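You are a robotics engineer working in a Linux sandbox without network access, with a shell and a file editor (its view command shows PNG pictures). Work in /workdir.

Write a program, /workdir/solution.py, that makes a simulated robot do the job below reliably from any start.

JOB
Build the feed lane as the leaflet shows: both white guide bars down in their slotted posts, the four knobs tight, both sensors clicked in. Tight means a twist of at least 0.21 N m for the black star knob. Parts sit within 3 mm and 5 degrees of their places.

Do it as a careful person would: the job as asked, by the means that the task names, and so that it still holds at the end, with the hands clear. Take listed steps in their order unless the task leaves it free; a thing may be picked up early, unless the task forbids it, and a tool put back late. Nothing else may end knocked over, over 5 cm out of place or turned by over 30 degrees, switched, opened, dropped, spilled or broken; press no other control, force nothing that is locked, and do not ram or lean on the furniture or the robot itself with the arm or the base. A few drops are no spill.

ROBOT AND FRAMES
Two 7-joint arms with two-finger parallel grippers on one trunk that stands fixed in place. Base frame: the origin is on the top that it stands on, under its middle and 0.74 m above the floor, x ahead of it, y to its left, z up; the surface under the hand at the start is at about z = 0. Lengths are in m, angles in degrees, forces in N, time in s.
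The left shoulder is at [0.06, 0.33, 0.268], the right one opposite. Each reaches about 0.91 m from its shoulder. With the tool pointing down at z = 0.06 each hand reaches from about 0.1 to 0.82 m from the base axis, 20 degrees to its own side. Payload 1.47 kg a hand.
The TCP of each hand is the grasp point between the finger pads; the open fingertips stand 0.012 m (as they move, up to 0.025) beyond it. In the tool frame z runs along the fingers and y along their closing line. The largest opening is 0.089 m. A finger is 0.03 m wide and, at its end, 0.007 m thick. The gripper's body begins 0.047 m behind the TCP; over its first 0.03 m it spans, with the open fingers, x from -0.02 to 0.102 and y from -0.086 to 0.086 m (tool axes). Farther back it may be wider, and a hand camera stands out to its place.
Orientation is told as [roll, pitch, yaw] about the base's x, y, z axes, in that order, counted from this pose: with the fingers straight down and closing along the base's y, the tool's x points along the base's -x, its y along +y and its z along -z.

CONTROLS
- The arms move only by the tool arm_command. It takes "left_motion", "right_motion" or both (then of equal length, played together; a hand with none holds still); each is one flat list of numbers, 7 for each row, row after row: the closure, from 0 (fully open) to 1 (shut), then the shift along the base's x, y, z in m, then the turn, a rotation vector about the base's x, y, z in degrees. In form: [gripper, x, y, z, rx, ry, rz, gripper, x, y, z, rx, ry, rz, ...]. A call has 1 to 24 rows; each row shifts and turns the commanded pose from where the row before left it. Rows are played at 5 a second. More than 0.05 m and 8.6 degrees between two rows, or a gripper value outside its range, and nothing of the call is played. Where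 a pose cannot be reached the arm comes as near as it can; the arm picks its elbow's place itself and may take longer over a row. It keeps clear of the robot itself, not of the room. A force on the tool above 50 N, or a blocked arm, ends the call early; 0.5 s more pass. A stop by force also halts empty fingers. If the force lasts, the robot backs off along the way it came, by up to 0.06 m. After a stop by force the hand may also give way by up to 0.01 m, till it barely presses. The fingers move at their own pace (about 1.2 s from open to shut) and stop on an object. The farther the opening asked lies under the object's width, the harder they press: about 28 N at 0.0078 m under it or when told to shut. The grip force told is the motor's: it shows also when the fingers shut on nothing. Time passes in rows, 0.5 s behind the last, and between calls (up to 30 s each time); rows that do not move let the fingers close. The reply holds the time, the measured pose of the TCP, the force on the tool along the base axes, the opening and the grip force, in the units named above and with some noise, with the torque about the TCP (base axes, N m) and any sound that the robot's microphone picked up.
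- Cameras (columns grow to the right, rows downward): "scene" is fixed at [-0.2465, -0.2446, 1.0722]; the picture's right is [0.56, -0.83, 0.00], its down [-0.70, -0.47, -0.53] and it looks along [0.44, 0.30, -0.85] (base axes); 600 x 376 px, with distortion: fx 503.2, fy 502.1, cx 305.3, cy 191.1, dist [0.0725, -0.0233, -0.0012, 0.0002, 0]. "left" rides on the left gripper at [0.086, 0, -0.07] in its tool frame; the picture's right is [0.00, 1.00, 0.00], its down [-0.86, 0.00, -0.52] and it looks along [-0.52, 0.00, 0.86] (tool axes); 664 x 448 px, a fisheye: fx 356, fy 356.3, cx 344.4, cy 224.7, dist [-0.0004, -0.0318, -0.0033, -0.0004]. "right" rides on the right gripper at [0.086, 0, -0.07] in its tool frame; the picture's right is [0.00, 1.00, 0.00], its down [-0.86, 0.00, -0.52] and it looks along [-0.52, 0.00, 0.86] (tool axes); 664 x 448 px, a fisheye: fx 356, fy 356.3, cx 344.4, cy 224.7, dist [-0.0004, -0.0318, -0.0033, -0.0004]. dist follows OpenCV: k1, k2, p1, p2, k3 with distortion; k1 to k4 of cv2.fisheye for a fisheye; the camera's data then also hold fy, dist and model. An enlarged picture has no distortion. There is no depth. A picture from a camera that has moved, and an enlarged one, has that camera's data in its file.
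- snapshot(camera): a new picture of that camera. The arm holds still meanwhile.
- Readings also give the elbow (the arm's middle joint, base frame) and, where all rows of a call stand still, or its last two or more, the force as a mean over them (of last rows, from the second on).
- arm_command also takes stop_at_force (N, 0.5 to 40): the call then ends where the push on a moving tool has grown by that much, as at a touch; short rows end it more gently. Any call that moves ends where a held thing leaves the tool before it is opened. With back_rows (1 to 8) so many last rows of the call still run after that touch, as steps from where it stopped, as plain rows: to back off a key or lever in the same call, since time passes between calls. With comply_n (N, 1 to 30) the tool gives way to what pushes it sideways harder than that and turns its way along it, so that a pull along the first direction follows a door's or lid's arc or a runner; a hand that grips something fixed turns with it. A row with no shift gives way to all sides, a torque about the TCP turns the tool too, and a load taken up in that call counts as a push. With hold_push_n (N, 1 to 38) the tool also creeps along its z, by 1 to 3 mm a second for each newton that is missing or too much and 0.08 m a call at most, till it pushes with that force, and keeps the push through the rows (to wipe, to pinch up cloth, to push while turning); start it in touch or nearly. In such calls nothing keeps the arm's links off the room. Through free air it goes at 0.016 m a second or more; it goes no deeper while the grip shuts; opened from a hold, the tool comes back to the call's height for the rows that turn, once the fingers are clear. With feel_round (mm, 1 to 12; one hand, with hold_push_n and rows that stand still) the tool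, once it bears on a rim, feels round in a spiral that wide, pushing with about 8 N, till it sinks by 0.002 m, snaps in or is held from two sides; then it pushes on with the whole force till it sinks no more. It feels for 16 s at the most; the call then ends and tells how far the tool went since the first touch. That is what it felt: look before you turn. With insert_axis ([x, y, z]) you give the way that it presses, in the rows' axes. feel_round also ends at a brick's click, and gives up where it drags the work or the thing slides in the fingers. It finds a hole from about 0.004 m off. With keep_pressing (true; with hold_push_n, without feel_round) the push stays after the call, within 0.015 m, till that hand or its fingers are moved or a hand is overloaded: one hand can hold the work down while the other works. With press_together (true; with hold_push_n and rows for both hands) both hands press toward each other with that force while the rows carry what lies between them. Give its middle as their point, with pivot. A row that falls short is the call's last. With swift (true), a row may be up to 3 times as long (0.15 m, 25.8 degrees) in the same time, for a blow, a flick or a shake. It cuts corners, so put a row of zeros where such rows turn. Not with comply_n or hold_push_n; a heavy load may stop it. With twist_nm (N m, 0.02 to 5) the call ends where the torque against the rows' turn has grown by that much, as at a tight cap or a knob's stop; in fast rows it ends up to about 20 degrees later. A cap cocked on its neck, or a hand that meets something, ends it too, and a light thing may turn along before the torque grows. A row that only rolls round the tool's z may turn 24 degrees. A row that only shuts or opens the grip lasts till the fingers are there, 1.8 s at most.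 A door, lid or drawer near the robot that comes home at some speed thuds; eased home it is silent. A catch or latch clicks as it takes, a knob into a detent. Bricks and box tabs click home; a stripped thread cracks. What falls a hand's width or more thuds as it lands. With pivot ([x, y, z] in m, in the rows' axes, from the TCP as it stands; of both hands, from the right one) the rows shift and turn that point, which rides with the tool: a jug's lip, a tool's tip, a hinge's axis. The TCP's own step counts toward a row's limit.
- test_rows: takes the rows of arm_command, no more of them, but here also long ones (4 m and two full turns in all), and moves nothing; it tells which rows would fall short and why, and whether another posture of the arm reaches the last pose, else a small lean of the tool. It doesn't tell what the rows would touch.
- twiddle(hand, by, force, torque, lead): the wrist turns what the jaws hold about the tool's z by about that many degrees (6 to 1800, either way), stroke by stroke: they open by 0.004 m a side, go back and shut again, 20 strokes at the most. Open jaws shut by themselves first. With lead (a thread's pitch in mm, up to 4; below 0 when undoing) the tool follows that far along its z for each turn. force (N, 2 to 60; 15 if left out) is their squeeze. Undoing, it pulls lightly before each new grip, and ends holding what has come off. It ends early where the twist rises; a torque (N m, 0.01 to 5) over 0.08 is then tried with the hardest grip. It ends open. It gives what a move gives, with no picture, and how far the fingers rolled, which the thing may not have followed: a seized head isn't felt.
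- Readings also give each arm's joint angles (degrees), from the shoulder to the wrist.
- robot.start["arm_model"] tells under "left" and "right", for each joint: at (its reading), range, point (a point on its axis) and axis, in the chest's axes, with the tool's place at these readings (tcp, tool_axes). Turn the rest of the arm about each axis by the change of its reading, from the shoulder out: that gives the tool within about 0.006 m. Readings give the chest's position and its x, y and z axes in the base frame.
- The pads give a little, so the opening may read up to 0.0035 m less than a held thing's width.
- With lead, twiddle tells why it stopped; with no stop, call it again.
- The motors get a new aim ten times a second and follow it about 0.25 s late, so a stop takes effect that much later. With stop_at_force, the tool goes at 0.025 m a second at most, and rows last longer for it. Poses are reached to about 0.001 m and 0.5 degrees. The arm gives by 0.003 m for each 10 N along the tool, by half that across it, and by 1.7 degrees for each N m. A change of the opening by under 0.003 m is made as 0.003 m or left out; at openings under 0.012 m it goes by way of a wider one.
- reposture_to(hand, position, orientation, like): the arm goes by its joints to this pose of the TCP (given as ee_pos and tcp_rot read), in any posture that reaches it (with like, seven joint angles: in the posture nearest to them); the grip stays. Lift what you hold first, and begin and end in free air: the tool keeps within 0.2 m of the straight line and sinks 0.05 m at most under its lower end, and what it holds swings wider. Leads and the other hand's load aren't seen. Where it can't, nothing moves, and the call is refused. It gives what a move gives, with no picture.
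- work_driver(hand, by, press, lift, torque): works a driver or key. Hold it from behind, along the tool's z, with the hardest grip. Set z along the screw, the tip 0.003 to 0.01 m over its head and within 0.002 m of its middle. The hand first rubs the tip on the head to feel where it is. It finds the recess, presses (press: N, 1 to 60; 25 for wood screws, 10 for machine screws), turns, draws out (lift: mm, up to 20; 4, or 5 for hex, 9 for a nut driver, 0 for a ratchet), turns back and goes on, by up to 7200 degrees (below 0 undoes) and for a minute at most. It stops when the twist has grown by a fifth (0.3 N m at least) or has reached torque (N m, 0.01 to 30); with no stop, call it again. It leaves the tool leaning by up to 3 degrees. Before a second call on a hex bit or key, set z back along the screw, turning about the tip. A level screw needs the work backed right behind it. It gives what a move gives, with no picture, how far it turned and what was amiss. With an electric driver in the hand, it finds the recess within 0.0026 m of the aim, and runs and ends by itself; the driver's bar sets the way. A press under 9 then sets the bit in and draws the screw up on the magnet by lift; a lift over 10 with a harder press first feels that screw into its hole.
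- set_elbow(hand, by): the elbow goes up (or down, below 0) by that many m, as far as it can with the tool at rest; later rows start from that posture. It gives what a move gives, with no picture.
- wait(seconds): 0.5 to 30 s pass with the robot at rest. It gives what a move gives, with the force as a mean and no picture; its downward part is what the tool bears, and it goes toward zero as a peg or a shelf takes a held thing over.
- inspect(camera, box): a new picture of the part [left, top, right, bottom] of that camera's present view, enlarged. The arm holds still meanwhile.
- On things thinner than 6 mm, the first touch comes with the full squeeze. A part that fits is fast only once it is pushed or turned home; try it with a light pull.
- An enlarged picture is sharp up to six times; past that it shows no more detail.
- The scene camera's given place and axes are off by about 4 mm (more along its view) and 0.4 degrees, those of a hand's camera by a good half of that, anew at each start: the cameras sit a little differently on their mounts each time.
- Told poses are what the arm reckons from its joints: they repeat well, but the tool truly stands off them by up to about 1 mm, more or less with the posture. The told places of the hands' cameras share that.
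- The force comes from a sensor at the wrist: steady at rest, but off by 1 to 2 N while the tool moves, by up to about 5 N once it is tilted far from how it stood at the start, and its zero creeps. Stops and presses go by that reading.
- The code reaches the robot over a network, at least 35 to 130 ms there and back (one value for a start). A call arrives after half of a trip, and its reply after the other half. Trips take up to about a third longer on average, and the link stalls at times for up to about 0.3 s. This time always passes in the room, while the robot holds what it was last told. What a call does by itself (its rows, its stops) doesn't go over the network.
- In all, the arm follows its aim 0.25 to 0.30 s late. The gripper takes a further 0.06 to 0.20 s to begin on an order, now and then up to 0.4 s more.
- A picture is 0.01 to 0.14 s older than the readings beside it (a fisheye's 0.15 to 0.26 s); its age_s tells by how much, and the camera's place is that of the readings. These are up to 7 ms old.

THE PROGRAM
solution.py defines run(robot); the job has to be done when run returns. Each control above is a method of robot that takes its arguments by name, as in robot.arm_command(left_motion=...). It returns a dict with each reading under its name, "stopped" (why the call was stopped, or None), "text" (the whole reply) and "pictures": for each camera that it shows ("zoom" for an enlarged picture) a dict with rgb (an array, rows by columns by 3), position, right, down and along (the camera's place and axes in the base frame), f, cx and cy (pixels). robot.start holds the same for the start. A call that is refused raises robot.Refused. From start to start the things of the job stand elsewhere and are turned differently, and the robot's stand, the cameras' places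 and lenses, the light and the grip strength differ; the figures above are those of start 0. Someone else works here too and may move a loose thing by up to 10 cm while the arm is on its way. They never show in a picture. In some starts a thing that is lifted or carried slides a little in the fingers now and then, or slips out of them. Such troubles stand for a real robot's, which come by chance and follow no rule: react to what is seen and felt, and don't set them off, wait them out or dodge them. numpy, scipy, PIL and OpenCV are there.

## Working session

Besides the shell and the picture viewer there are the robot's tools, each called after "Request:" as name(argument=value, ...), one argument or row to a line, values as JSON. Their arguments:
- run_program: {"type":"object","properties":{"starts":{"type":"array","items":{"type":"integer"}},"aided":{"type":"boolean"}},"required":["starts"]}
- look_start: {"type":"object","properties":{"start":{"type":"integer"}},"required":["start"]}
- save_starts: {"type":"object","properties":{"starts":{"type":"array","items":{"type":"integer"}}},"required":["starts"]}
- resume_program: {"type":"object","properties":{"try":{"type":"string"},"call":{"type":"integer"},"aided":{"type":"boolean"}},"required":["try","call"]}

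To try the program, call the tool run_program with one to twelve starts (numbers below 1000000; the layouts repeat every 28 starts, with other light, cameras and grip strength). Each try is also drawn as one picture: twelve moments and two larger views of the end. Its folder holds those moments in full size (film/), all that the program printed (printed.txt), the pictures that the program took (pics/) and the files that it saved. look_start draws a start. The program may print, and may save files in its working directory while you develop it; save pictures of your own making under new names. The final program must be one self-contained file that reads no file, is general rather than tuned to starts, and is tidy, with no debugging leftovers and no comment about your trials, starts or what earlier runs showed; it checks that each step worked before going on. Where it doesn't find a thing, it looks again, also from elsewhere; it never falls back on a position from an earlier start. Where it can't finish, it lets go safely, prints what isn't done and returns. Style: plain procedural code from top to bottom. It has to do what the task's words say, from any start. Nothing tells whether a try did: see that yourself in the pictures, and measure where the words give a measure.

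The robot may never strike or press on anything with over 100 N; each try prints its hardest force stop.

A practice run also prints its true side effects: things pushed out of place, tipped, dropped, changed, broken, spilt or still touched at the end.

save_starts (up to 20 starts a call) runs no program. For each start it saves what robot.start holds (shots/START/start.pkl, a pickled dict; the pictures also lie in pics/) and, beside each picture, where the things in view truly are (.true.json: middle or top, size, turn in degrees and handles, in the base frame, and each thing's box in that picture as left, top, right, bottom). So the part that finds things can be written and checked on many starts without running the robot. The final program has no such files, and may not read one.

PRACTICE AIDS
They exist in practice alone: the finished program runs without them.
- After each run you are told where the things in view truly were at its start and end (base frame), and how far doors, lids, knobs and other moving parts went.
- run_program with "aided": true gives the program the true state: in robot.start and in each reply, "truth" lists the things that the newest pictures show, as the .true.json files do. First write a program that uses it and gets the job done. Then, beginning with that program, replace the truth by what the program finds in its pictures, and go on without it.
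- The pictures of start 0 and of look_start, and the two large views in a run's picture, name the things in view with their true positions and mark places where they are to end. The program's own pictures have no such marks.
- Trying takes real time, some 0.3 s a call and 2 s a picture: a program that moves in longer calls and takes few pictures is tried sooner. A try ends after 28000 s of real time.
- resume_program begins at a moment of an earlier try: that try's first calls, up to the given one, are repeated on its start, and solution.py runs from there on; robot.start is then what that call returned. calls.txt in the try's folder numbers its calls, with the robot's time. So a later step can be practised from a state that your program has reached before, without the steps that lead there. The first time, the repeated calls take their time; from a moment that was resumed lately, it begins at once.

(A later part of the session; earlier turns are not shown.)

```bash
cd /workdir; ls; wc -l src/*; cat build.sh; cat ed.py
```

```text
__pycache__
armfit.py
bak
build.sh
dbg.py
dev.py
devp.py
e1.py
e10.py
e11.py
e12.py
e13.py
e2.py
e3.py
e4.py
e5.py
e6.py
e7.py
e8.py
e9.py
ed.py
explib.py
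iktest.py
kin0.py
kv.py
layouts
lib.py
lib_old.py
mastm.py
mont.py
mounts.pkl
o1.txt
o2.txt
offl.py
p1.py
p2.py
p3.py
p4.py
pics
pl.sh
plate_fit.pkl
ra.pkl
rb.pkl
rc.pkl
rd.pkl
rs.py
runs
self16.pkl
shots
solution.py
src
start0
t1.py
t10.py
t11.py
t12.py
t13.py
t14.py
t15.py
t16.py
t17.py
t18.py
t19.py
t2.py
t20.py
t21.py
t22.py
t23.py
t24.py
t25.py
t26.py
t27.py
t28.py
t29.py
t3.py
t30.py
t31.py
t32.py
t33.py
t34.py
t35.py
t36.py
t37.py
t38.py
t39.py
t4.py
t5.py
t6.py
t7.py
t8.py
t9.py
t_col.py
t_self.py
tri.py
truths.py
    65 src/a_geom.py
   200 src/b_arm.py
   287 src/c_move.py
   111 src/d_models.py
   163 src/e_see.py
   239 src/f_find.py
   168 src/g_parts.py
   347 src/h_plan.py
   519 src/i_work.py
  2099 total
#!/bin/bash
# build.sh            dev build        build.sh RUN CALL [extra.py]   resume build       build.sh final
cd /workdir
cat src/[a-z]_*.py dbg.py > lib.py
if [ "$1" == final ]; then cat src/[a-z]_*.py | grep -v '  # dbg$' > solution.py
elif [ -n "$2" ]; then (cat lib.py; echo "CALL = $2"; echo "STATE = '$(cat runs/$1/state_$2.b64)'"; [ -n "$3" ] && cat $3) > solution.py
else (cat lib.py; [ -n "$1" ] && cat $1) > solution.py; fi
python3 -m py_compile solution.py
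import re
def sub(path, old, new):
    path='/workdir/src/'+path+'.py'; s=open(path).read(); assert s.count(old)==1, (path, old[:60], s.count(old)); open(path,'w').write(s.replace(old,new))
def swap(path, name, new):
    path='/workdir/src/'+path+'.py'; s=open(path).read(); m=re.search(r'^def '+name+r'\([^\n]*\n(?:(?:[ \t][^\n]*)?\n)*', s, re.M); assert m,(path,name)
    tail='\n\n' if m.end()<len(s) else ''
    open(path,'w').write(s[:m.start()]+(new.strip('\n')+'\n'+tail if new else '')+s[m.end():])
```

```bash
cd /workdir; cat src/a_geom.py src/b_arm.py src/c_move.py
```

```text
"""Builds the feed lane: finds the plate and the parts with the hand cameras, then fits
strips, stop block, posts, guide bars, bridges, knobs and sensors in the leaflet's order."""
from itertools import product
from types import SimpleNamespace

import cv2
import numpy as np
from scipy.optimize import least_squares
from scipy.spatial.transform import Rotation

HANDS = ("left", "right")
cell = SimpleNamespace()        # the robot, its last reply and all that is known about the bench
inv, norm = np.linalg.inv, np.linalg.norm


# ------------------------------------------------------------------ poses (4 x 4 matrices)

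def pose(shift=(0, 0, 0), turn=(0, 0, 0)):
    """A pose from a shift (m) and a rotation vector (degrees)."""
    T = np.eye(4)
    T[:3, :3] = Rotation.from_rotvec(turn, degrees=True).as_matrix()
    T[:3, 3] = shift
    return T


def flat(x=0.0, y=0.0, z=0.0, yaw=0.0):
    return pose((x, y, z), (0, 0, yaw))


def carry(T, points):
    return np.asarray(points) @ T[:3, :3].T + T[:3, 3]


def turn_between(A, B):
    """The rotation vector (base axes, degrees) that turns A into B."""
    return Rotation.from_matrix(B[:3, :3] @ A[:3, :3].T).as_rotvec(degrees=True)


def apart(A, B):
    return norm(B[:3, 3] - A[:3, 3]), norm(turn_between(A, B))


def nudged(T, shift=(0, 0, 0), turn=(0, 0, 0)):
    """T shifted along, and turned on the spot about, the base axes."""
    N = pose(turn=turn) @ T
    N[:3, 3] = T[:3, 3] + shift
    return N


def raised(T, height):
    return nudged(T, (0, 0, height))


def between(A, B, step, angle):
    """Poses on the straight way from A (left out) to B."""
    shift, turn = B[:3, 3] - A[:3, 3], turn_between(A, B)
    n = int(max(1, np.ceil(norm(shift) / step), np.ceil(norm(turn) / angle)))
    return [nudged(A, shift * k / n, turn * k / n) for k in range(1, n + 1)]


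def unit(v):
    return v / np.maximum(norm(v, axis=-1, keepdims=True), 1e-12)


DOWN = pose(turn=(0, 180, 0))   # the tool at orientation [0, 0, 0]


# ------------------------------------------------------------------ the robot's shape

# Capsules (link, end, end, radius) with all joints at zero; x, inward, z from the shoulder.
ARM_CAPSULES = [
    (0, (0, 0, -0.265), (0, 0, -0.11), 0.059),
    (0, (0, 0, -0.11), (0, 0, 0), 0.05),
    (2, (0, 0.03, 0), (0, 0.076, 0), 0.048),
    (2, (0, 0.076, 0), (0, 0.076, 0.105), 0.048),
    (2, (0, 0.076, 0.105), (0, 0, 0.11), 0.047),
    (2, (0, 0, 0.11), (0, 0, 0.19), 0.046),
    (3, (0, 0, 0.19), (0.025, 0.028, 0.27), 0.045),
    (3, (0.0525, 0.028, 0.293), (0.0525, -0.03, 0.293), 0.044),
    (4, (0.0525, -0.075, 0.293), (-0.025, -0.072, 0.375), 0.042),
    (4, (-0.025, -0.072, 0.375), (-0.025, 0, 0.38), 0.042),
    (4, (-0.025, 0, 0.38), (-0.025, 0, 0.48), 0.041),
    (5, (-0.025, 0, 0.48), (-0.025, -0.06, 0.56), 0.034),
    (5, (-0.025, -0.06, 0.59), (-0.025, -0.055, 0.6355), 0.036),
    (6, (-0.025, 0, 0.6355), (-0.101, 0, 0.66), 0.041),
    (6, (-0.101, 0, 0.645), (-0.101, 0, 0.725), 0.040)]
# The camera mast between the arms, in the base frame.
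MAST_CAPSULES = [((0, 0, 0), (0, 0, 0.02), 0.054), ((0, 0, 0.05), (0, 0, 0.08), 0.036),
                 *(((0.02, y, 0.102), (0.064, y, 0.102), 0.012) for y in (-0.017, 0, 0.017)),
                 ((-0.085, 0, 0.105), (0, 0, 0.102), 0.033), ((0, 0, 0.12), (-0.16, 0, 0.73), 0.022),
                 ((-0.16, 0, 0.73), (-0.16, 0, 0.85), 0.022), ((-0.13, -0.04, 0.84), (-0.13, 0.04, 0.84), 0.055)]
# The gripper's housing and camera as spheres (x, y, z, radius) in the tool frame.
HOUSING = np.array([(0, 0, -0.128, 0.041), (0, 0.016, -0.097, 0.035), (0, -0.016, -0.097, 0.035),
                    (0, -0.033, -0.067, 0.023), (0, -0.011, -0.067, 0.023), (0, 0.011, -0.067, 0.023),
                    (0, 0.033, -0.067, 0.023), (-0.038, 0, -0.105, 0.025), (0.06, 0, -0.105, 0.013),
                    (0.089, 0, -0.077, 0.021)])
FULL_GAP, KNUCKLE = 0.0888, 0.016
PAIRS_APART = {0: 4, 2: 5, 3: 6, 4: 7}      # link: the first later link that can meet it


def beads(a, b, radius):
    points = np.linspace(a, b, int(np.ceil(norm(np.subtract(a, b)) / (0.8 * radius))) + 1)
    return np.c_[points, np.full(len(points), radius)]


def tip_reach(gap):
    """How far the fingertips stand beyond the TCP; the fingers swing on 55 mm links."""
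    return np.sqrt(0.055 ** 2 - (gap / 2 - 0.009) ** 2) - 0.0302


def finger_spheres(gap):
    tip = tip_reach(gap)
    rows = [(x, r, back, r) for back, r, xs in ((0.0035, 0.0035, (-0.012, -0.004, 0.004, 0.012)),
                                                (0.010, 0.005, (-0.011, 0, 0.011)),
                                                (0.019, 0.007, (-0.009, 0, 0.009)),
                                                (0.031, 0.0095, (-0.007, 0.007)),
                                                (0.045, 0.013, (-0.004, 0.004))) for x in xs]
    rows += [(0, 0.024, 0.062, KNUCKLE), (0, 0.024, 0.083, KNUCKLE)]
    return np.array([(x, side * (gap / 2 + out), tip - back, r) for x, out, back, r in rows for side in (-1, 1)])


def build_arm(hand):
    """Joint axes, tool and body spheres of one arm, with all joints turned back to zero."""
    told = cell.robot.start["arm_model"][hand]
    chest = np.array(cell.robot.start["chest position"])
    T, points, axes = np.eye(4), [], []
    for point, axis, angle in zip(told["point"] + chest, unit(np.array(told["axis"])), told["at"]):
        points.append(carry(T, point))
        axes.append(T[:3, :3] @ axis)
        T = T @ pose(point, -angle * axis) @ pose(-point)
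    tool = pose(told["tcp"] + chest)
    tool[:3, :3] = Rotation.from_matrix(np.array(told["tool_axes"]).T).as_matrix()
    mirror = np.array([1, -np.sign(points[0][1]), 1])
    groups = [(link, beads(points[0] + mirror * a, points[0] + mirror * b, r)) for link, a, b, r in ARM_CAPSULES]
    return SimpleNamespace(points=np.array(points), axes=np.array(axes), tool=T @ tool,
                           limits=np.array(told["range"], float), spheres=np.vstack([s for _, s in groups]),
                           links=np.concatenate([[link] * len(s) for link, s in groups]))


def link_poses(hand, Q):
    """How each link has moved from its zero place, for postures Q (n x 7, degrees)."""
    arm, a = cell.arms[hand], np.radians(Q)[..., None, None]
    K = np.cross(np.eye(3), arm.axes[:, None])
    steps = np.tile(np.eye(4), (len(Q), 8, 1, 1))
    R = np.eye(3) + np.sin(a) * K + (1 - np.cos(a)) * (K @ K)
    steps[:, 1:, :3, :3] = R
    steps[:, 1:, :3, 3] = arm.points - (R @ arm.points[..., None])[..., 0]
    for k in range(2, 8):
        steps[:, k] = steps[:, k - 1] @ steps[:, k]
    return steps


def tool_poses(hand, Q):
    return link_poses(hand, np.atleast_2d(Q))[:, 7] @ cell.arms[hand].tool


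def step_toward(hand, Q, T, damping):
    """One least-norm step of postures Q toward tool pose T, and the error before it."""
    arm, links = cell.arms[hand], link_poses(hand, Q)
    tool = links[:, 7] @ arm.tool
    axes = (links[:, :7, :3, :3] @ arm.axes[..., None])[..., 0]
    points = (links[:, :7, :3, :3] @ arm.points[..., None])[..., 0] + links[:, :7, :3, 3]
    J = np.concatenate([np.cross(axes, tool[:, None, :3, 3] - points), 0.3 * axes], axis=2)
    error = np.c_[T[:3, 3] - tool[:, :3, 3],
                  0.3 * Rotation.from_matrix(T[:3, :3] @ tool[:, :3, :3].transpose(0, 2, 1)).as_rotvec()]
    pull = np.linalg.solve(J.transpose(0, 2, 1) @ J + damping ** 2 * np.eye(6), error[..., None])
    step = np.degrees((J @ pull)[..., 0])
    return step / np.maximum(1, np.abs(step).max(axis=1, keepdims=True) / 25), norm(error, axis=1)


def postures_for(hand, T, count):
    """Postures that reach tool pose T: from the present one and from scattered ones."""
    arm = cell.arms[hand]
    low, high = arm.limits[:, 0] + 5, arm.limits[:, 1] - 5
    reach = T[:3, 3] - arm.points[0]
    facing = np.degrees(np.arctan2(reach[1], reach[0])) * arm.axes[0, 2]
    Q = np.array([facing, -10, 0, 115, 0, 70, 0]) + cell.rng.normal(size=(count, 7)) * (35, 30, 35, 25, 25, 25, 90)
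    Q[count // 2:] = cell.rng.uniform((-175, -100, -175, 60, -175, -60, -175), (175, 60, 175, 175, 175, 120, 175),
                                      (count - count // 2, 7))
    Q[0] = joints(hand)
    for damping in [0.05] * 16 + [0.01] * 14:
        step, error = step_toward(hand, Q, T, damping)
        Q += step
        Q[:, ::2] = (Q[:, ::2] + 180) % 360 - 180
        Q[:, 1::2] = np.clip(Q[:, 1::2], low[1::2], high[1::2])
    return Q[(error < 5e-4) & (Q >= low).all(axis=1) & (Q <= high).all(axis=1) & (Q[:, 3] > 30)]


def follow(hand, Q, poses):
    """The postures that the arm takes along straight moves through the poses (steps x n x 7),
    and for which of the starting postures Q that goes smoothly."""
    limits = cell.arms[hand].limits
    way, smooth = [Q], np.ones(len(Q), bool)
    for A, B in zip(poses, poses[1:]):
        for T in between(A, B, 0.012, 6):
            before = Q
            for _ in range(2):
                step, error = step_toward(hand, Q, T, 0.004)
                Q = Q + step
            smooth &= (error < 0.002) & (np.abs(Q - before).max(axis=1) < 14) & (Q[:, 3] > 29)
            smooth &= ((Q > limits[:, 0] + 3) & (Q < limits[:, 1] - 3)).all(axis=1)
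            way.append(Q)
    return np.array(way), smooth


def hand_spheres(gap, load=None):
    """The gripper, and what it holds, as spheres in the tool frame."""
    return np.vstack([HOUSING, finger_spheres(gap)] + ([] if load is None else [load]))


def guarded(gripper):
    """The gripper's radii as the robot's guard against touching itself takes them: with thicker knuckles."""
    return gripper[:, 3] + 0.01 * (gripper[:, 3] == KNUCKLE)


def body_spheres(hand, Q, gripper):
    """Middles (n x spheres x 3), radii and link numbers of the whole arm in postures Q."""
    arm, links = cell.arms[hand], link_poses(hand, Q)
    local = np.vstack([arm.spheres[:, :3], carry(arm.tool, gripper[:, :3])])
    owner = np.r_[arm.links, np.full(len(gripper), 7)]
    middles = np.empty((len(Q), len(local), 3))
    for k in np.unique(owner):
        middles[:, owner == k] = local[owner == k] @ links[:, k, :3, :3].transpose(0, 2, 1) + links[:, k, None, :3, 3]
    return middles, np.r_[arm.spheres[:, 3], gripper[:, 3]], owner


def present_spheres(hand, loaded=True):
    gripper = present_gripper(hand) if loaded else hand_spheres(finger_gap(hand))
    middles, radii, owner = body_spheres(hand, joints(hand)[None], gripper)
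    return np.c_[middles[0], radii], owner


def sphere_gap(A, ra, B, rb):
    squared = (A ** 2).sum(-1)[..., :, None] + (B ** 2).sum(-1)[..., None, :] - 2 * A @ np.swapaxes(B, -1, -2)
    return (np.sqrt(np.maximum(squared, 0)) - ra[:, None] - rb).min(axis=(-1, -2))


def box_gaps(points, boxes):
    """Signed distance from each point to the nearest of the boxes, each a (pose, half sizes)."""
    gaps = np.full(points.shape[:-1], 1.0)
    for T, half in boxes:
        near = np.abs(points[..., 2] - T[2, 3]) < np.abs(T[2, :3]) @ half + 0.12
        if near.any():
            d = np.abs((points[near] - T[:3, 3]) @ T[:3, :3]) - half
            gaps[near] = np.minimum(gaps[near], norm(np.maximum(d, 0), axis=-1) + np.minimum(d.max(axis=-1), 0))
    return gaps


def room_gaps(points, boxes):
    """Distance to the walls, the bench top and the boxes."""
    return np.minimum.reduce([cell.wall_x - points[..., 0], points[..., 1] - cell.wall_y, points[..., 2],
                              box_gaps(points, boxes)])


def clearances(hand, Q, gripper, boxes, others):
    """Room to spare in postures Q: of the links and of the hand to the surroundings, and of both
    to the robot itself. `others` are the spheres of the mast and the other arm."""
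    middles, radii, owner = body_spheres(hand, Q, gripper)
    free = room_gaps(middles, boxes) - radii
    moving, radii = owner > 0, np.r_[radii[owner < 7], guarded(gripper)]
    own = [sphere_gap(middles[:, moving], radii[moving], others[:, :3], others[:, 3])]
    for link, later in PAIRS_APART.items():
        own.append(sphere_gap(middles[:, owner == link], radii[owner == link],
                              middles[:, owner >= later], radii[owner >= later]))
    return free[:, moving & (owner < 7)].min(axis=1), free[:, owner == 7].min(axis=1), np.min(own, axis=0)


# ------------------------------------------------------------------ moving

LINK_ROOM, SELF_ROOM, TRAVEL_ROOM = 0.018, 0.012, 0.02
# For each joint: the range in which the arm works easily, and how many degrees outside it count as one unit of cost.
EASY = np.array([(-130, 130, 15), (-55, 55, 12), (-90, 90, 60), (35, 162, 6), (-80, 80, 30), (20, 120, 12), (-160, 160, 10)])
PARKINGS = np.array([(0, -20, 0, 105, 0, 95, 0), (-45, -20, 0, 105, 0, 95, 0), (-85, -20, 0, 105, 0, 95, 0),
                     (0, -25, 0, 60, 0, 100, 0), (20, -20, -20, 40, 0, 60, 0), (60, -18, -60, 35, 0, 30, 0),
                     (90, -40, 0, 45, 0, 45, 0), (100, 15, 70, 40, 0, 45, 0), (160, 25, 0, 50, 0, 60, 0)], float)


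class Trouble(Exception):
    """A step did not go as planned."""


class Refusal(Trouble):
    """The robot would not do a call, and nothing moved."""


class Impasse(Exception):
    """The job cannot go on."""


def other(hand):
    return HANDS[hand == "left"]


def joints(hand):
    return np.array(cell.reply[hand + "_joint angles"], float)


def tcp(hand):
    T = pose(cell.reply[hand + "_ee_pos"])
    T[:3, :3] = Rotation.from_euler("xyz", cell.reply[hand + "_tcp_rot"], degrees=True).as_matrix() @ DOWN[:3, :3]
    return T


def finger_gap(hand):
    return cell.reply[hand + "_finger_gap"]


def force(hand):
    return np.array(cell.reply.get(hand + "_mean force", cell.reply[hand + "_wrist_force"]), float)


def torque(hand):
    return np.array(cell.reply[hand + "_torque"], float)


def call(control, **arguments):
    """Runs a control that gives readings, and tells why it was stopped, if it was."""
    try:
        cell.reply = getattr(cell.robot, control)(**arguments)
    except cell.robot.Refused as refusal:
        raise Refusal(f"{control} was refused: {refusal}") from None
    cell.heard += cell.reply.get("heard", "")
    return cell.reply["stopped"]


def rows_through(hand, poses, step, angle):
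    rows, A = [], cell.aim[hand]
    for B in poses:
        for T in between(A, B, step, angle):
            rows.append([cell.closure[hand], *(T[:3, 3] - A[:3, 3]), *turn_between(A, T)])
            A = T
    return rows


def play(hand, rows, **options):
    """Plays rows, keeps track of the commanded pose, and tells why they were stopped, if they were."""
    for first in range(0, len(rows), 24):
        batch, aim = np.array(rows[first:first + 24]), cell.aim[hand]
        stopped = call("arm_command", **{hand + "_motion": batch.ravel().tolist()}, **options)
        for row in batch:
            aim = nudged(aim, row[1:4], row[4:])
        now = tcp(hand)
        trust = 0.75 if not stopped and apart(aim, now)[0] < 0.0015 and "hold_push_n" not in options else 0
        cell.aim[hand] = nudged(now, trust * (aim[:3, 3] - now[:3, 3]), trust * turn_between(now, aim))
        if stopped:
            return stopped
    return None


def still(hand, count=1):
    return [[cell.closure[hand], 0, 0, 0, 0, 0, 0]] * count


def glide(hand, *poses, step=0.03, slack=0.006):
    """Straight moves through free air."""
    stopped = play(hand, rows_through(hand, poses, step, 8) + still(hand))
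    if stopped or apart(tcp(hand), poses[-1])[0] > slack:
        log("SHORT", joints(hand), (tcp(hand) - poses[-1])[:3, 3] * 1000, force(hand), extras())  # dbg
        raise Trouble(stopped or "the arm fell short of its aim")


def set_gap(hand, gap):
    cell.closure[hand] = float(np.clip(1 - gap / FULL_GAP, 0, 1))
    play(hand, still(hand))


def other_spheres(hand, movable=False):
    """The mast and the other arm; of an arm that may yet make way, only its column."""
    spheres, owner = present_spheres(other(hand))
    spheres[:, 3] += 0.005
    return np.vstack([cell.mast, spheres[owner == 0] if movable else spheres])


def awkwardness(Q):
    return (np.maximum(np.maximum(EASY[:, 0] - Q, Q - EASY[:, 1]), 0) / EASY[:, 2]).sum(axis=-1)


def ways_along(hand, Q, move, others, slack=0.0):
    """The clear ways (n x steps x 7) through a move's poses that begin at postures Q, and the cost of each."""
    gripper = hand_spheres(move.gap)
    ways, smooth = follow(hand, Q, move.poses)
    ways = ways[:, smooth].transpose(1, 0, 2)
    if not len(ways):
        return ways, np.zeros(0)
    links, _, own = (c.reshape(len(ways), -1).min(axis=1)
                     for c in clearances(hand, ways.reshape(-1, 7), gripper, move.boxes, others))
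    cost = awkwardness(ways).max(axis=1) + 40 * np.maximum(0.06 - links, 0) + 12 * np.maximum(1 - own / 0.045, 0) ** 2
    clear = (links > LINK_ROOM - slack) & (own > SELF_ROOM - slack / 2)
    return ways[clear], cost[clear]


def plan_route(hand, move, near=None):
    """The best postures for a move: straight stretches through its poses with the fingers at its gap,
    clear of its boxes. None if there are none."""
    gripper, others = hand_spheres(move.gap), other_spheres(hand, movable=True)
    middles = np.array([carry(T, gripper[:, :3]) for T in move.poses])
    if (room_gaps(middles, move.boxes) - gripper[:, 3]).min() < 0.0005 or wrist_reach(hand, move).max() > 0.72:
        return None
    Q = postures_for(hand, move.poses[0], 48)
    if len(Q):
        links, _, own = clearances(hand, Q, gripper, move.boxes, others)
        Q = Q[(links > LINK_ROOM) & (own > SELF_ROOM)]
    ways, costs = ways_along(hand, Q, move, others) if len(Q) else ((), ())
    if not len(ways):
        return None
    effort = np.abs(ways[:, 0] - (joints(hand) if near is None else near)) @ (1, 1, 1, 1, 1.5, 1, 0.3) / 150
    best = np.argmin(costs + effort + np.abs(ways[:, 0, [2, 4]]).sum(axis=1) / 150)
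    return SimpleNamespace(hand=hand, move=move, way=ways[best], cost=costs[best])


def wrist_reach(hand, move):
    return norm([carry(T, (0, 0, -0.247)) - cell.arms[hand].points[0] for T in move.poses], axis=1)


def joint_line(a, b):
    return np.linspace(a, b, int(np.abs((b - a) * (1, 1, 1, 1, 0.7, 0.7, 0.5)).max() / 2.5) + 2)


def plan_travel(hand, goal, detour):
    """A clear way by the joints to posture `goal`: straight, else by two trees that grow together."""
    start, gripper, boxes, others = joints(hand), present_gripper(hand), travel_boxes(), other_spheres(hand)
    ends = np.array([start, goal])
    at_ends = np.array(clearances(hand, ends, gripper, boxes, others)) - 0.003
    wanted = np.array([[LINK_ROOM + 0.008], [TRAVEL_ROOM], [SELF_ROOM + 0.017]])
    if at_ends[2, 1] < 0:
        raise Trouble("the robot is in its own way")
    slant = np.degrees(np.arccos(np.clip(-tool_poses(hand, ends)[:, 2, 2], -1, 1))).max()
    most_slant = slant + 50 if cell.held[hand] else 181

    def clear(Q):
        from_ends = np.abs(Q[:, None] - ends).max(axis=2)
        needed = np.minimum(wanted, (at_ends[:, None] + 0.001 * from_ends).min(axis=2))
        upright = -tool_poses(hand, Q)[:, 2, 2] > np.cos(np.radians(min(most_slant, 180))) - 1e-6
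        return (np.array(clearances(hand, Q, gripper, boxes, others)) >= needed).all(axis=0) & upright

    def grow(tree, target):
        nearest = min(range(len(tree)), key=lambda k: norm((tree[k][0] - target)[:6]))
        line = joint_line(tree[nearest][0], target)
        good = int(np.cumprod(clear(line)).sum())
        if good == len(line) or good > 4:
            tree.append((line[-1] if good == len(line) else line[good - 3], nearest))
        return good == len(line)

    def branch(tree):
        k, way = len(tree) - 1, []
        while k is not None:
            way.append(tree[k][0])
            k = tree[k][1]
        return way

    trees, limits = ([(start, None)], [(goal, None)]), cell.arms[hand].limits - (-6, 6)
    limits[3, 0] = 32
    for _ in range(40 if detour else 1):
        corners = [np.clip((start + goal) / 2 + cell.rng.normal(size=7) * 25, *limits.T)] * detour + [goal]
        if all(clear(joint_line(a, b)).all() for a, b in zip([start] + corners, corners)):
            return corners
    for attempt in range(700):
        a, b = trees[attempt % 2], trees[1 - attempt % 2]
        sample = start + cell.rng.uniform() * (goal - start) + cell.rng.normal(size=7) * min(12 + attempt / 3, 70)
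        size = len(a)
        grow(a, np.clip(sample, *limits.T))
        if len(a) > size and grow(b, a[-1][0]):
            way = branch(trees[0])[::-1] + branch(trees[1])[1:]
            break
    else:
        raise Trouble("no clear way for the arm")
    for _ in range(2):
        points = np.vstack([way[0]] + [np.linspace(p, q, 5)[1:] for p, q in zip(way, way[1:])])
        k, way = 0, [points[0]]
        while k < len(points) - 1:
            k = next(j for j in range(len(points) - 1, k, -1)
                     if j == k + 1 or clear(joint_line(points[k], points[j])).all())
            way.append(points[k])
        way.reverse()
    return way[1:]


def reposture(hand, posture):
    T = tool_poses(hand, posture)[0]
    angles = Rotation.from_matrix(T[:3, :3] @ DOWN[:3, :3].T).as_euler("xyz", degrees=True)
    stopped = call("reposture_to", hand=hand, position=T[:3, 3].tolist(), orientation=angles.tolist(),
                   like=posture.tolist())
    cell.aim[hand] = tcp(hand) if stopped else T
    if stopped:
        raise Trouble(stopped)


def go_by_joints(hand, corners, stride):
    """Follows a planned way in short legs, for as long as the arm keeps to it."""
    for corner in corners:
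        start = joints(hand)
        legs = int(np.abs((corner - start) * (1, 1, 1, 1, 0.7, 0.7, 0.35)).max() / stride) + 1
        for posture in np.linspace(start, corner, legs + 1)[1:]:
            before = joints(hand)  # dbg
            try:
                reposture(hand, posture)
            except Refusal:
                log("REFUSED", hand, joints(hand), posture, joints(other(hand)))  # dbg
                return
            if posture_error(hand, posture) > 0.04:
                log("STRAYED", hand, before, posture, joints(hand), posture_error(hand, posture))  # dbg
                return


def travel(hand, goal, good_enough):
    """Takes the tool to where a posture has it, until the posture that the arm ends in is good enough.
    Where the robot does not follow the plan, it goes by other ways and in shorter legs."""
    for attempt in range(5):
        go_by_joints(hand, plan_travel(hand, goal, detour=attempt > 1), 25 if attempt else 50)
        distance, angle = apart(tcp(hand), tool_poses(hand, goal)[0])
        if distance < 0.005 and angle < 3 and good_enough():
            return
        log("again", hand, goal, joints(hand), distance, angle)  # dbg
    raise Trouble("the arm did not take the planned posture")


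def posture_error(hand, posture):
    """How far any part of the arm is from where that posture would have it."""
    middles = body_spheres(hand, np.array([joints(hand), posture]), HOUSING)[0]
    return norm(middles[0] - middles[1], axis=1).max()


def make_way(hand, way, sight):
    """Parks the other arm if it stands near the postures that this one is about to take, or in its sight."""
    idle, gripper = other(hand), present_gripper(hand)
    middles, radii, owner = body_spheres(hand, np.vstack([joint_line(joints(hand), way[0])[::3], way[::2]]), gripper)
    swept, radii = middles[:, owner > 0].reshape(-1, 3), np.tile(radii[owner > 0], len(middles))
    swept, radii = np.vstack([swept, sight[:, :3]]), np.r_[radii, sight[:, 3] - 0.04]
    Q = np.vstack([joints(idle), PARKINGS])
    Q[:, 6] = Q[0, 6]
    parked, sizes, owner = body_spheres(idle, Q, present_gripper(idle))
    room = np.array([sphere_gap(p[owner > 0], sizes[owner > 0], swept, radii) for p in parked])
    cost = np.abs(Q - Q[0]).sum(axis=1) / 200 - 100 * np.minimum(room, 0.06)
    spare = np.min(clearances(idle, Q[1:], present_gripper(idle), travel_boxes(), other_spheres(idle)), axis=0)
    best = np.argmin(np.where(np.r_[True, spare > 0.028], cost, np.inf))
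    if best:
        travel(idle, Q[best], lambda: posture_error(idle, Q[best]) < 0.08)


def go_to(route, sight=np.zeros((0, 4))):
    """Brings the arm to the beginning of a route, in a posture from which it can follow it."""
    hand = route.hand
    cell.trying = hand, route.move.tool
    if not cell.held[hand] and finger_gap(hand) > route.move.gap + 0.003:
        set_gap(hand, route.move.gap)
    make_way(hand, route.way, sight)
    travel(hand, route.way[0], lambda: len(ways_along(hand, joints(hand)[None], route.move, other_spheres(hand), 0.006)[0]))
    rows = rows_through(hand, route.move.poses[1:], 0.12, 45)
    verdict = rows and cell.robot.test_rows(**{hand + "_motion": np.ravel(rows).tolist()})["text"]
    if verdict and "fall short" in verdict:
        log("TEST", joints(hand), route.move.tool[:3, 3], verdict)  # dbg
        raise Trouble("the arm cannot make the planned move")
```

```bash
cd /workdir; cat src/d_models.py src/e_see.py
```

```text
# ------------------------------------------------------------------ the things' shapes

def rectangle(x, y, half_x, half_y):
    return np.array([(-1, -1), (1, -1), (1, 1), (-1, 1)]) * (half_x, half_y) + (x, y)


def circle(x, y, radius, lobes=0.0):
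    angles = np.linspace(0, 2 * np.pi, 36, endpoint=False)
    return (radius + lobes * np.cos(6 * angles))[:, None] * np.c_[np.cos(angles), np.sin(angles)] + (x, y)


def edge(a, b):
    """Samples along an edge: place, step to the next sample, and a normal that stays zero
    for an edge which is seen from every side."""
    count = int(norm(np.subtract(b, a)) / 0.00203) + 1
    step = np.subtract(b, a) / count
    return np.c_[a + (np.arange(count)[:, None] + 0.5) * step, np.tile(step, (count, 1)), np.zeros((count, 3))]


def rim(outline, z):
    return np.vstack([edge((*a, z), (*b, z)) for a, b in zip(outline, np.roll(outline, -1, axis=0))])


def uprights(outline, low, high):
    return np.vstack([edge((*corner, low), (*corner, high)) for corner in outline])


def flanks(x, y, radius, low, high):
    """The two lines that outline a cylinder; they are moved out to its sides for each view."""
    lines = [edge((x, y, low), (x, y, high)) for _ in range(2)]
    lines[0][:, 6], lines[1][:, 6] = radius, -radius
    return np.vstack(lines)


def prism(outline, low, high):
    """A convex solid as planes (normal, offset), slightly shrunk so as not to hide its own edges."""
    normals = unit((np.roll(outline, -1, axis=0) - outline) @ [[0, -1], [1, 0]])
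    planes = np.c_[normals, np.zeros(len(outline)), (normals * outline).sum(axis=1)]
    return np.vstack([planes, (0, 0, 1, high), (0, 0, -1, -low)]) - (0, 0, 0, 0.0001)


def cuboid(half):
    outline = rectangle(0, 0, *half[:2])
    return [rim(outline, half[2]), rim(outline, -half[2]), uprights(outline, -half[2], half[2])], \
           [prism(outline, -half[2], half[2])]


def shape(half, colour, edges, solids, rests=((0, 0, 0),), spins=None):
    """`rests` are the turns in which it can lie; a round thing has `spins`, the turns about its z worth trying."""
    edges = np.vstack(edges)
    return SimpleNamespace(half=np.array(half), colour=colour, edges=edges, solids=solids, rests=rests, spins=spins,
                           span=norm(edges[:, :3], axis=1).max() + 0.015)


PLATE_TOP, POCKET_FLOOR, BAR_TOP, STUD_TOP = 0.016, 0.011, 0.114, 0.145
CORNERS = rectangle(0, 0, 1, 1)
STUDS = CORNERS * (0.052, 0.166)


def plate_shape():
    outlines = [rectangle(*c, 0.0178, 0.0208) for c in CORNERS * (0.052, 0.159)]
    outlines += [rectangle(x, 0, 0.0098, 0.1208) for x in (-0.02, 0.02)]
    outlines += [rectangle(0, -0.165, 0.0278, 0.0118), rectangle(0, 0, 0.0819, 0.1999)]
    edges = [rim(o, PLATE_TOP) for o in outlines] + [rim(circle(*c, 0.0047), 0.0189) for c in CORNERS * (0.073, 0.191)]
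    for c in STUDS:
        edges += [rim(circle(*c, 0.003), STUD_TOP), flanks(*c, 0.004, 0.127, STUD_TOP - 0.001)]
    solids = [prism(circle(*c, 0.0039)[::3], 0, STUD_TOP - 0.001) for c in STUDS] + [prism(outlines[-1], 0, PLATE_TOP)]
    return shape((0.082, 0.2, PLATE_TOP), "dark", edges, solids)


def post_shape(side=0.0132, back=0.0075):
    outline = np.array([(-0.02, -0.017), (0.02, -0.017), (0.02, -side), (back, -side), (back, side), (0.02, side),
                        (0.02, 0.017), (-0.02, 0.017)])
    edges = [rim(o, z) for o in (outline, circle(-0.007, 0, 0.0048)) for z in (-0.0525, 0.0525)]
    walls = [rectangle((back - 0.02) / 2, 0, (back + 0.02) / 2, 0.017)]
    walls += [rectangle(0, s * (0.017 + side) / 2, 0.02, (0.017 - side) / 2) for s in (-1, 1)]
    return shape((0.02, 0.017, 0.0525), "light", edges + [uprights(outline, -0.0525, 0.0525)],
                 [prism(o, -0.0525, 0.0525) for o in walls])


def knob_shape():
    edges = [rim(circle(0, 0, 0.01385, 0.0008), 0.012), rim(circle(0, 0, 0.005)[::6], 0.012)]
    edges += [rim(circle(0, 0, 0.0157, 0.0008), z) for z in (0.0098, -0.001)]
    solids = [prism(circle(0, 0, 0.0164)[::6], -0.001, 0.0098), prism(circle(0, 0, 0.0146)[::6], -0.001, 0.012)]
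    return shape((0.0155, 0.0155, 0.012), "dark", edges, solids, spins=(0, 20, 40))


def sensor_shape():
    steps = ((0.009, -0.0262, -0.003), (0.013, -0.003, 0.002), (0.0105, 0.002, 0.0262))
    edges = [e for r, low, high in steps[1:]        # the stem mirrors its surroundings and shows no true edges
             for e in (rim(circle(0, 0, r), low), rim(circle(0, 0, r), high), flanks(0, 0, r, low, high))]
    return shape((0.013, 0.013, 0.027), "orange", edges, [prism(circle(0, 0, r)[::2], low, high) for r, low, high in steps],
                 rests=((0, 0, 0), (0, 90, 0)), spins=(0,))


def box_shape(half, colour, holes=(), rests=((0, 0, 0),)):
    """A box, with holes (x, y, radius) that go through it from the top."""
    edges, solids = cuboid(half)
    return shape(half, colour, edges + [rim(circle(*h), z) for h in holes for z in (-half[2], half[2])], solids, rests)


PLATE = plate_shape()
LEAFLET = box_shape((0.07, 0.222, 0.158), None)
FINGER = box_shape((0.017, 0.007, 0.031), None)
SHAPES = {"plate": PLATE, "post": post_shape(), "knob": knob_shape(), "sensor": sensor_shape(),
          "strip": box_shape((0.12, 0.009, 0.008), "green"), "block": box_shape((0.0108, 0.0268, 0.0273), "red"),
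          "bar": box_shape((0.1495, 0.0108, 0.049), "light"),
          "bridge": box_shape((0.022, 0.07, 0.006), "blue", [(0, -0.052, 0.0048), (0, 0.052, 0.0048), (0, 0, 0.0096)]),
          "holder": box_shape((0.046, 0.019, 0.0145), "grey", [(-0.025, 0, 0.01), (0.025, 0, 0.01)])}


# ------------------------------------------------------------------ pictures

def camera_pose(hand, data):
    """The camera's pose; its place is reckoned from the TCP, so that seeing and moving share one frame."""
    T = np.eye(4)
    T[:3] = np.array([data["right"], data["down"], data["along"], carry(tcp(hand), cell.camera_place[hand])]).T
    return T @ cell.mount[hand]


def read_picture(hand, data):
    """A hand camera's picture, with the camera's corrected pose and what of the robot is in the way."""
    gap = finger_gap(hand)
    return SimpleNamespace(
        hand=hand, rgb=np.asarray(data["rgb"], np.float32), pose=camera_pose(hand, data), tool=tcp(hand),
        f=np.array([data["f"], data.get("fy", data["f"])]), middle=np.array([data["cx"], data["cy"]]),
        fisheye=data.get("dist"), spheres=np.vstack([cell.mast] + [present_spheres(h, False)[0] for h in HANDS]),
        fingers=[(FINGER, tcp(hand) @ pose((0, side * (gap / 2 + 0.006), tip_reach(gap) - 0.029))) for side in (-1, 1)],
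        slopes=None, colours=None)


def snapshot(hand):
    return read_picture(hand, cell.robot.snapshot(camera=hand)["pictures"][hand])


def lens_at(hand, tool):
    """The hand's camera as it would stand with the tool at that pose."""
    lens = cell.lens[hand]
    return SimpleNamespace(**{**vars(lens), "pose": tool @ inv(lens.tool) @ lens.pose})


def enlargement(hand, points):
    """An enlarged picture that covers the points."""
    height, width = cell.lens[hand].rgb.shape[:2]
    pixels = np.clip(project(lens_at(hand, tcp(hand)), points), 0, (width, height))
    size = np.clip(np.ptp(pixels, axis=0).max() + 20, 120, height)
    corner = np.clip((pixels.min(axis=0) + pixels.max(axis=0) - size) / 2, 0, (width - size, height - size))
    box = [int(v) for v in (*corner, *(corner + size))]
    return read_picture(hand, cell.robot.inspect(camera=hand, box=box)["pictures"]["zoom"])


def project(picture, points):
    local = (np.asarray(points) - picture.pose[:3, 3]) @ picture.pose[:3, :3]
    if picture.fisheye is None:
        return local[..., :2] / np.maximum(local[..., 2:], 1e-3) * picture.f + picture.middle
    off = norm(local[..., :2], axis=-1, keepdims=True) + 1e-12
    angle = np.arctan2(off, local[..., 2:])
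    bent = np.where(angle < 1.2, angle * np.polyval([*picture.fisheye[::-1], 1], angle ** 2), 9)
    return local[..., :2] / off * bent * picture.f + picture.middle


def sample(image, pixels):
    """The image at pixels (rows x columns x 2); zero outside it."""
    return cv2.remap(image, np.clip(pixels, -9, 9999).astype(np.float32), None, cv2.INTER_LINEAR)


def behind_solid(points, eye, planes):
    """Which points a convex solid hides from the eye."""
    here, there = points @ planes[:, :3].T - planes[:, 3], planes[:, :3] @ eye - planes[:, 3]
    crossing = here / np.where(here == there, 1e-12, here - there)
    enter = np.where(here > 0, np.where(there > 0, 9, crossing), 0).max(axis=1)
    return enter < np.where((here <= 0) & (there > 0), crossing, 1).min(axis=1)


def behind_spheres(points, eye, spheres):
    spheres = spheres[norm(spheres[:, :3] - eye, axis=1) > spheres[:, 3] + 0.014]
    rays, toward = points - eye, spheres[:, :3] - eye
    along = np.clip(unit(rays) @ toward.T, 0, norm(rays, axis=1, keepdims=True))
    return ((toward ** 2).sum(axis=1) - 2 * along * (unit(rays) @ toward.T) + along ** 2 < spheres[:, 3] ** 2).any(axis=1)


def hidden(points, eye, things):
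    """Which points the things, each a (shape, pose), hide from the eye."""
    mask = np.zeros(len(points), bool)
    for form, T in things:
        near = norm(np.cross(unit(points - eye), T[:3, 3] - eye), axis=1) < form.span
        for planes in form.solids if near.any() else ():
            mask[near] |= behind_solid(carry(inv(T), points[near]), carry(inv(T), eye), planes)
    return mask


def visible_edges(picture, form, T, things):
    """Places and steps, in the shape's frame, of the edge samples that the picture can show."""
    eye = picture.pose[:3, 3]
    points, steps, radii = form.edges[:, :3], form.edges[:, 3:6], form.edges[:, 6:7]
    points = points + radii * unit(np.cross(steps, carry(inv(T), eye) - points))
    pixels = project(picture, carry(T, points))
    keep = ((pixels > 4) & (pixels < np.array(picture.rgb.shape[1::-1]) - 5)).all(axis=1)
    placed = carry(T, points[keep])
    keep[keep] = ~(behind_spheres(placed, eye, picture.spheres) |
                   hidden(placed, eye, [(form, T), *things, *picture.fingers]))
    return points[keep], steps[keep]


def edge_candidates(picture, pixels, normals, reach):
    """Offsets (pixels) and strengths of the clearest brightness or colour steps across each sample."""
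    if picture.slopes is None:
        smooth = cv2.GaussianBlur(picture.rgb, (0, 0), 1.0)
        picture.slopes = [cv2.Sobel(smooth, -1, *d, scale=1 / 8) for d in ((1, 0), (0, 1))] + [smooth.mean(axis=2)]
    offsets = np.arange(-reach, reach + 1.0)
    gx, gy, level = (sample(image, pixels[:, None] + offsets[:, None] * normals[:, None]) for image in picture.slopes)
    nx, ny = normals[:, None, None, 0], normals[:, None, None, 1]
    across, along = norm(gx * nx + gy * ny, axis=2), norm(gy * nx - gx * ny, axis=2)
    before, here, after = across[:, :-2], across[:, 1:-1], across[:, 2:]
    contrast = (np.maximum(across - along - 0.5, 0) / (level + 25))[:, 1:-1] * (here > before) * (here >= after)
    where = offsets[1:-1] + np.clip((before - after) / np.minimum(2 * (before - 2 * here + after), -1e-6), -1, 1)
    best = np.argsort(-contrast, axis=1)[:, :4]
    contrast = np.take_along_axis(contrast, best, axis=1)
    return np.take_along_axis(where, best, axis=1), contrast / (contrast + 0.03)


def measure(form, pictures, place, values, spread, reach, things):
    """For each visible edge sample: how it moves with the values, where steps lie near it (both
    in m), their strengths, the sample's weight and the size of a pixel there."""
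    rows = []
    for picture in pictures:
        T = place(values)
        points, steps = visible_edges(picture, form, T, things)
        if not len(points):
            continue
        pixels = project(picture, carry(T, points))
        tangents = project(picture, carry(T, points + steps)) - pixels
        normals = unit(tangents) @ [[0, 1], [-1, 0]]
        grain = norm(carry(T, points) - picture.pose[:3, 3], axis=1) / picture.f[0]
        moves = [((project(picture, carry(place(values + d), points)) - pixels) * normals).sum(axis=1)
                 for d in 0.01 * np.diag(spread)]
        where, strength = edge_candidates(picture, pixels, normals, int(min(reach / np.median(grain), 70)) + 4)
        rows.append((100 * np.transpose(moves) * grain[:, None], where * grain[:, None], strength,
                     np.minimum(norm(tangents, axis=1) / 5, 1), grain))
    return [np.concatenate(column) for column in zip(*rows)]


def fit_edges(form, pictures, place, spread, reach, things=(), starts=24):
    """Fits values, expected near zero within `spread`, so that the shape at place(values)
    lies on the edges in the pictures. Also tells what share of its visible edges is borne out (edges that alone
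    fix a value count more), that share among the edges that fix each value, and how doubtful each value remains."""
    spread = np.array(spread, float)
    values, support = np.zeros(len(spread)), 0.0
    for reach, starts in ((reach, starts), (reach / 4, 1), (0.0005, 1)):
        seen = measure(form, pictures, place, values, spread, reach, things)
        if not seen or seen[3].sum() < 4:
            return values, 0.0, 0 * spread, spread
        moves, where, strength, weight, grain = seen
        finest = np.maximum(0.7 * grain, 0.00015)
        trust = weight * min(0.3, 60 / weight.sum())
        guesses = cell.rng.normal(size=(starts, len(spread))) * (np.arange(starts) > 0)[:, None]
        for widths in np.geomspace(reach / 4 / (1 + 2 * (np.arange(starts) % 3)), 0.0001, 10):
            width = np.maximum(widths[:, None], finest)[..., None]
            misses = where - (guesses @ moves.T)[..., None]
            match = strength * np.exp(-0.5 * (misses / width) ** 2)
            share = match / (match.sum(axis=2, keepdims=True) + 0.25) * trust[:, None] / width ** 2
            stiffness = (moves.T * share.sum(axis=2)[:, None]) @ moves + np.eye(len(spread))
            pull = (share * misses).sum(axis=2) @ moves - guesses - values / spread
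            guesses = guesses + np.linalg.solve(stiffness, pull[..., None])[..., 0]
        full = (moves.T * trust / finest ** 2) @ moves + np.eye(len(spread))
        leverage = weight * ((moves @ inv(full)) * moves).sum(axis=1) / finest ** 2
        supports = match.max(axis=2) @ (weight / weight.sum() + leverage / leverage.sum()) / 2
        best = np.argmax(supports - 0.002 * ((guesses + values / spread) ** 2).sum(axis=1))
        values, support = values + guesses[best] * spread, supports[best]
    fixing = moves.T ** 2 * trust / finest ** 2
    shares = (fixing @ match[best].max(axis=1) + 1) / (fixing.sum(axis=1) + 1)
    return values, support, shares, spread * np.sqrt(np.diag(inv(stiffness[best])))
```

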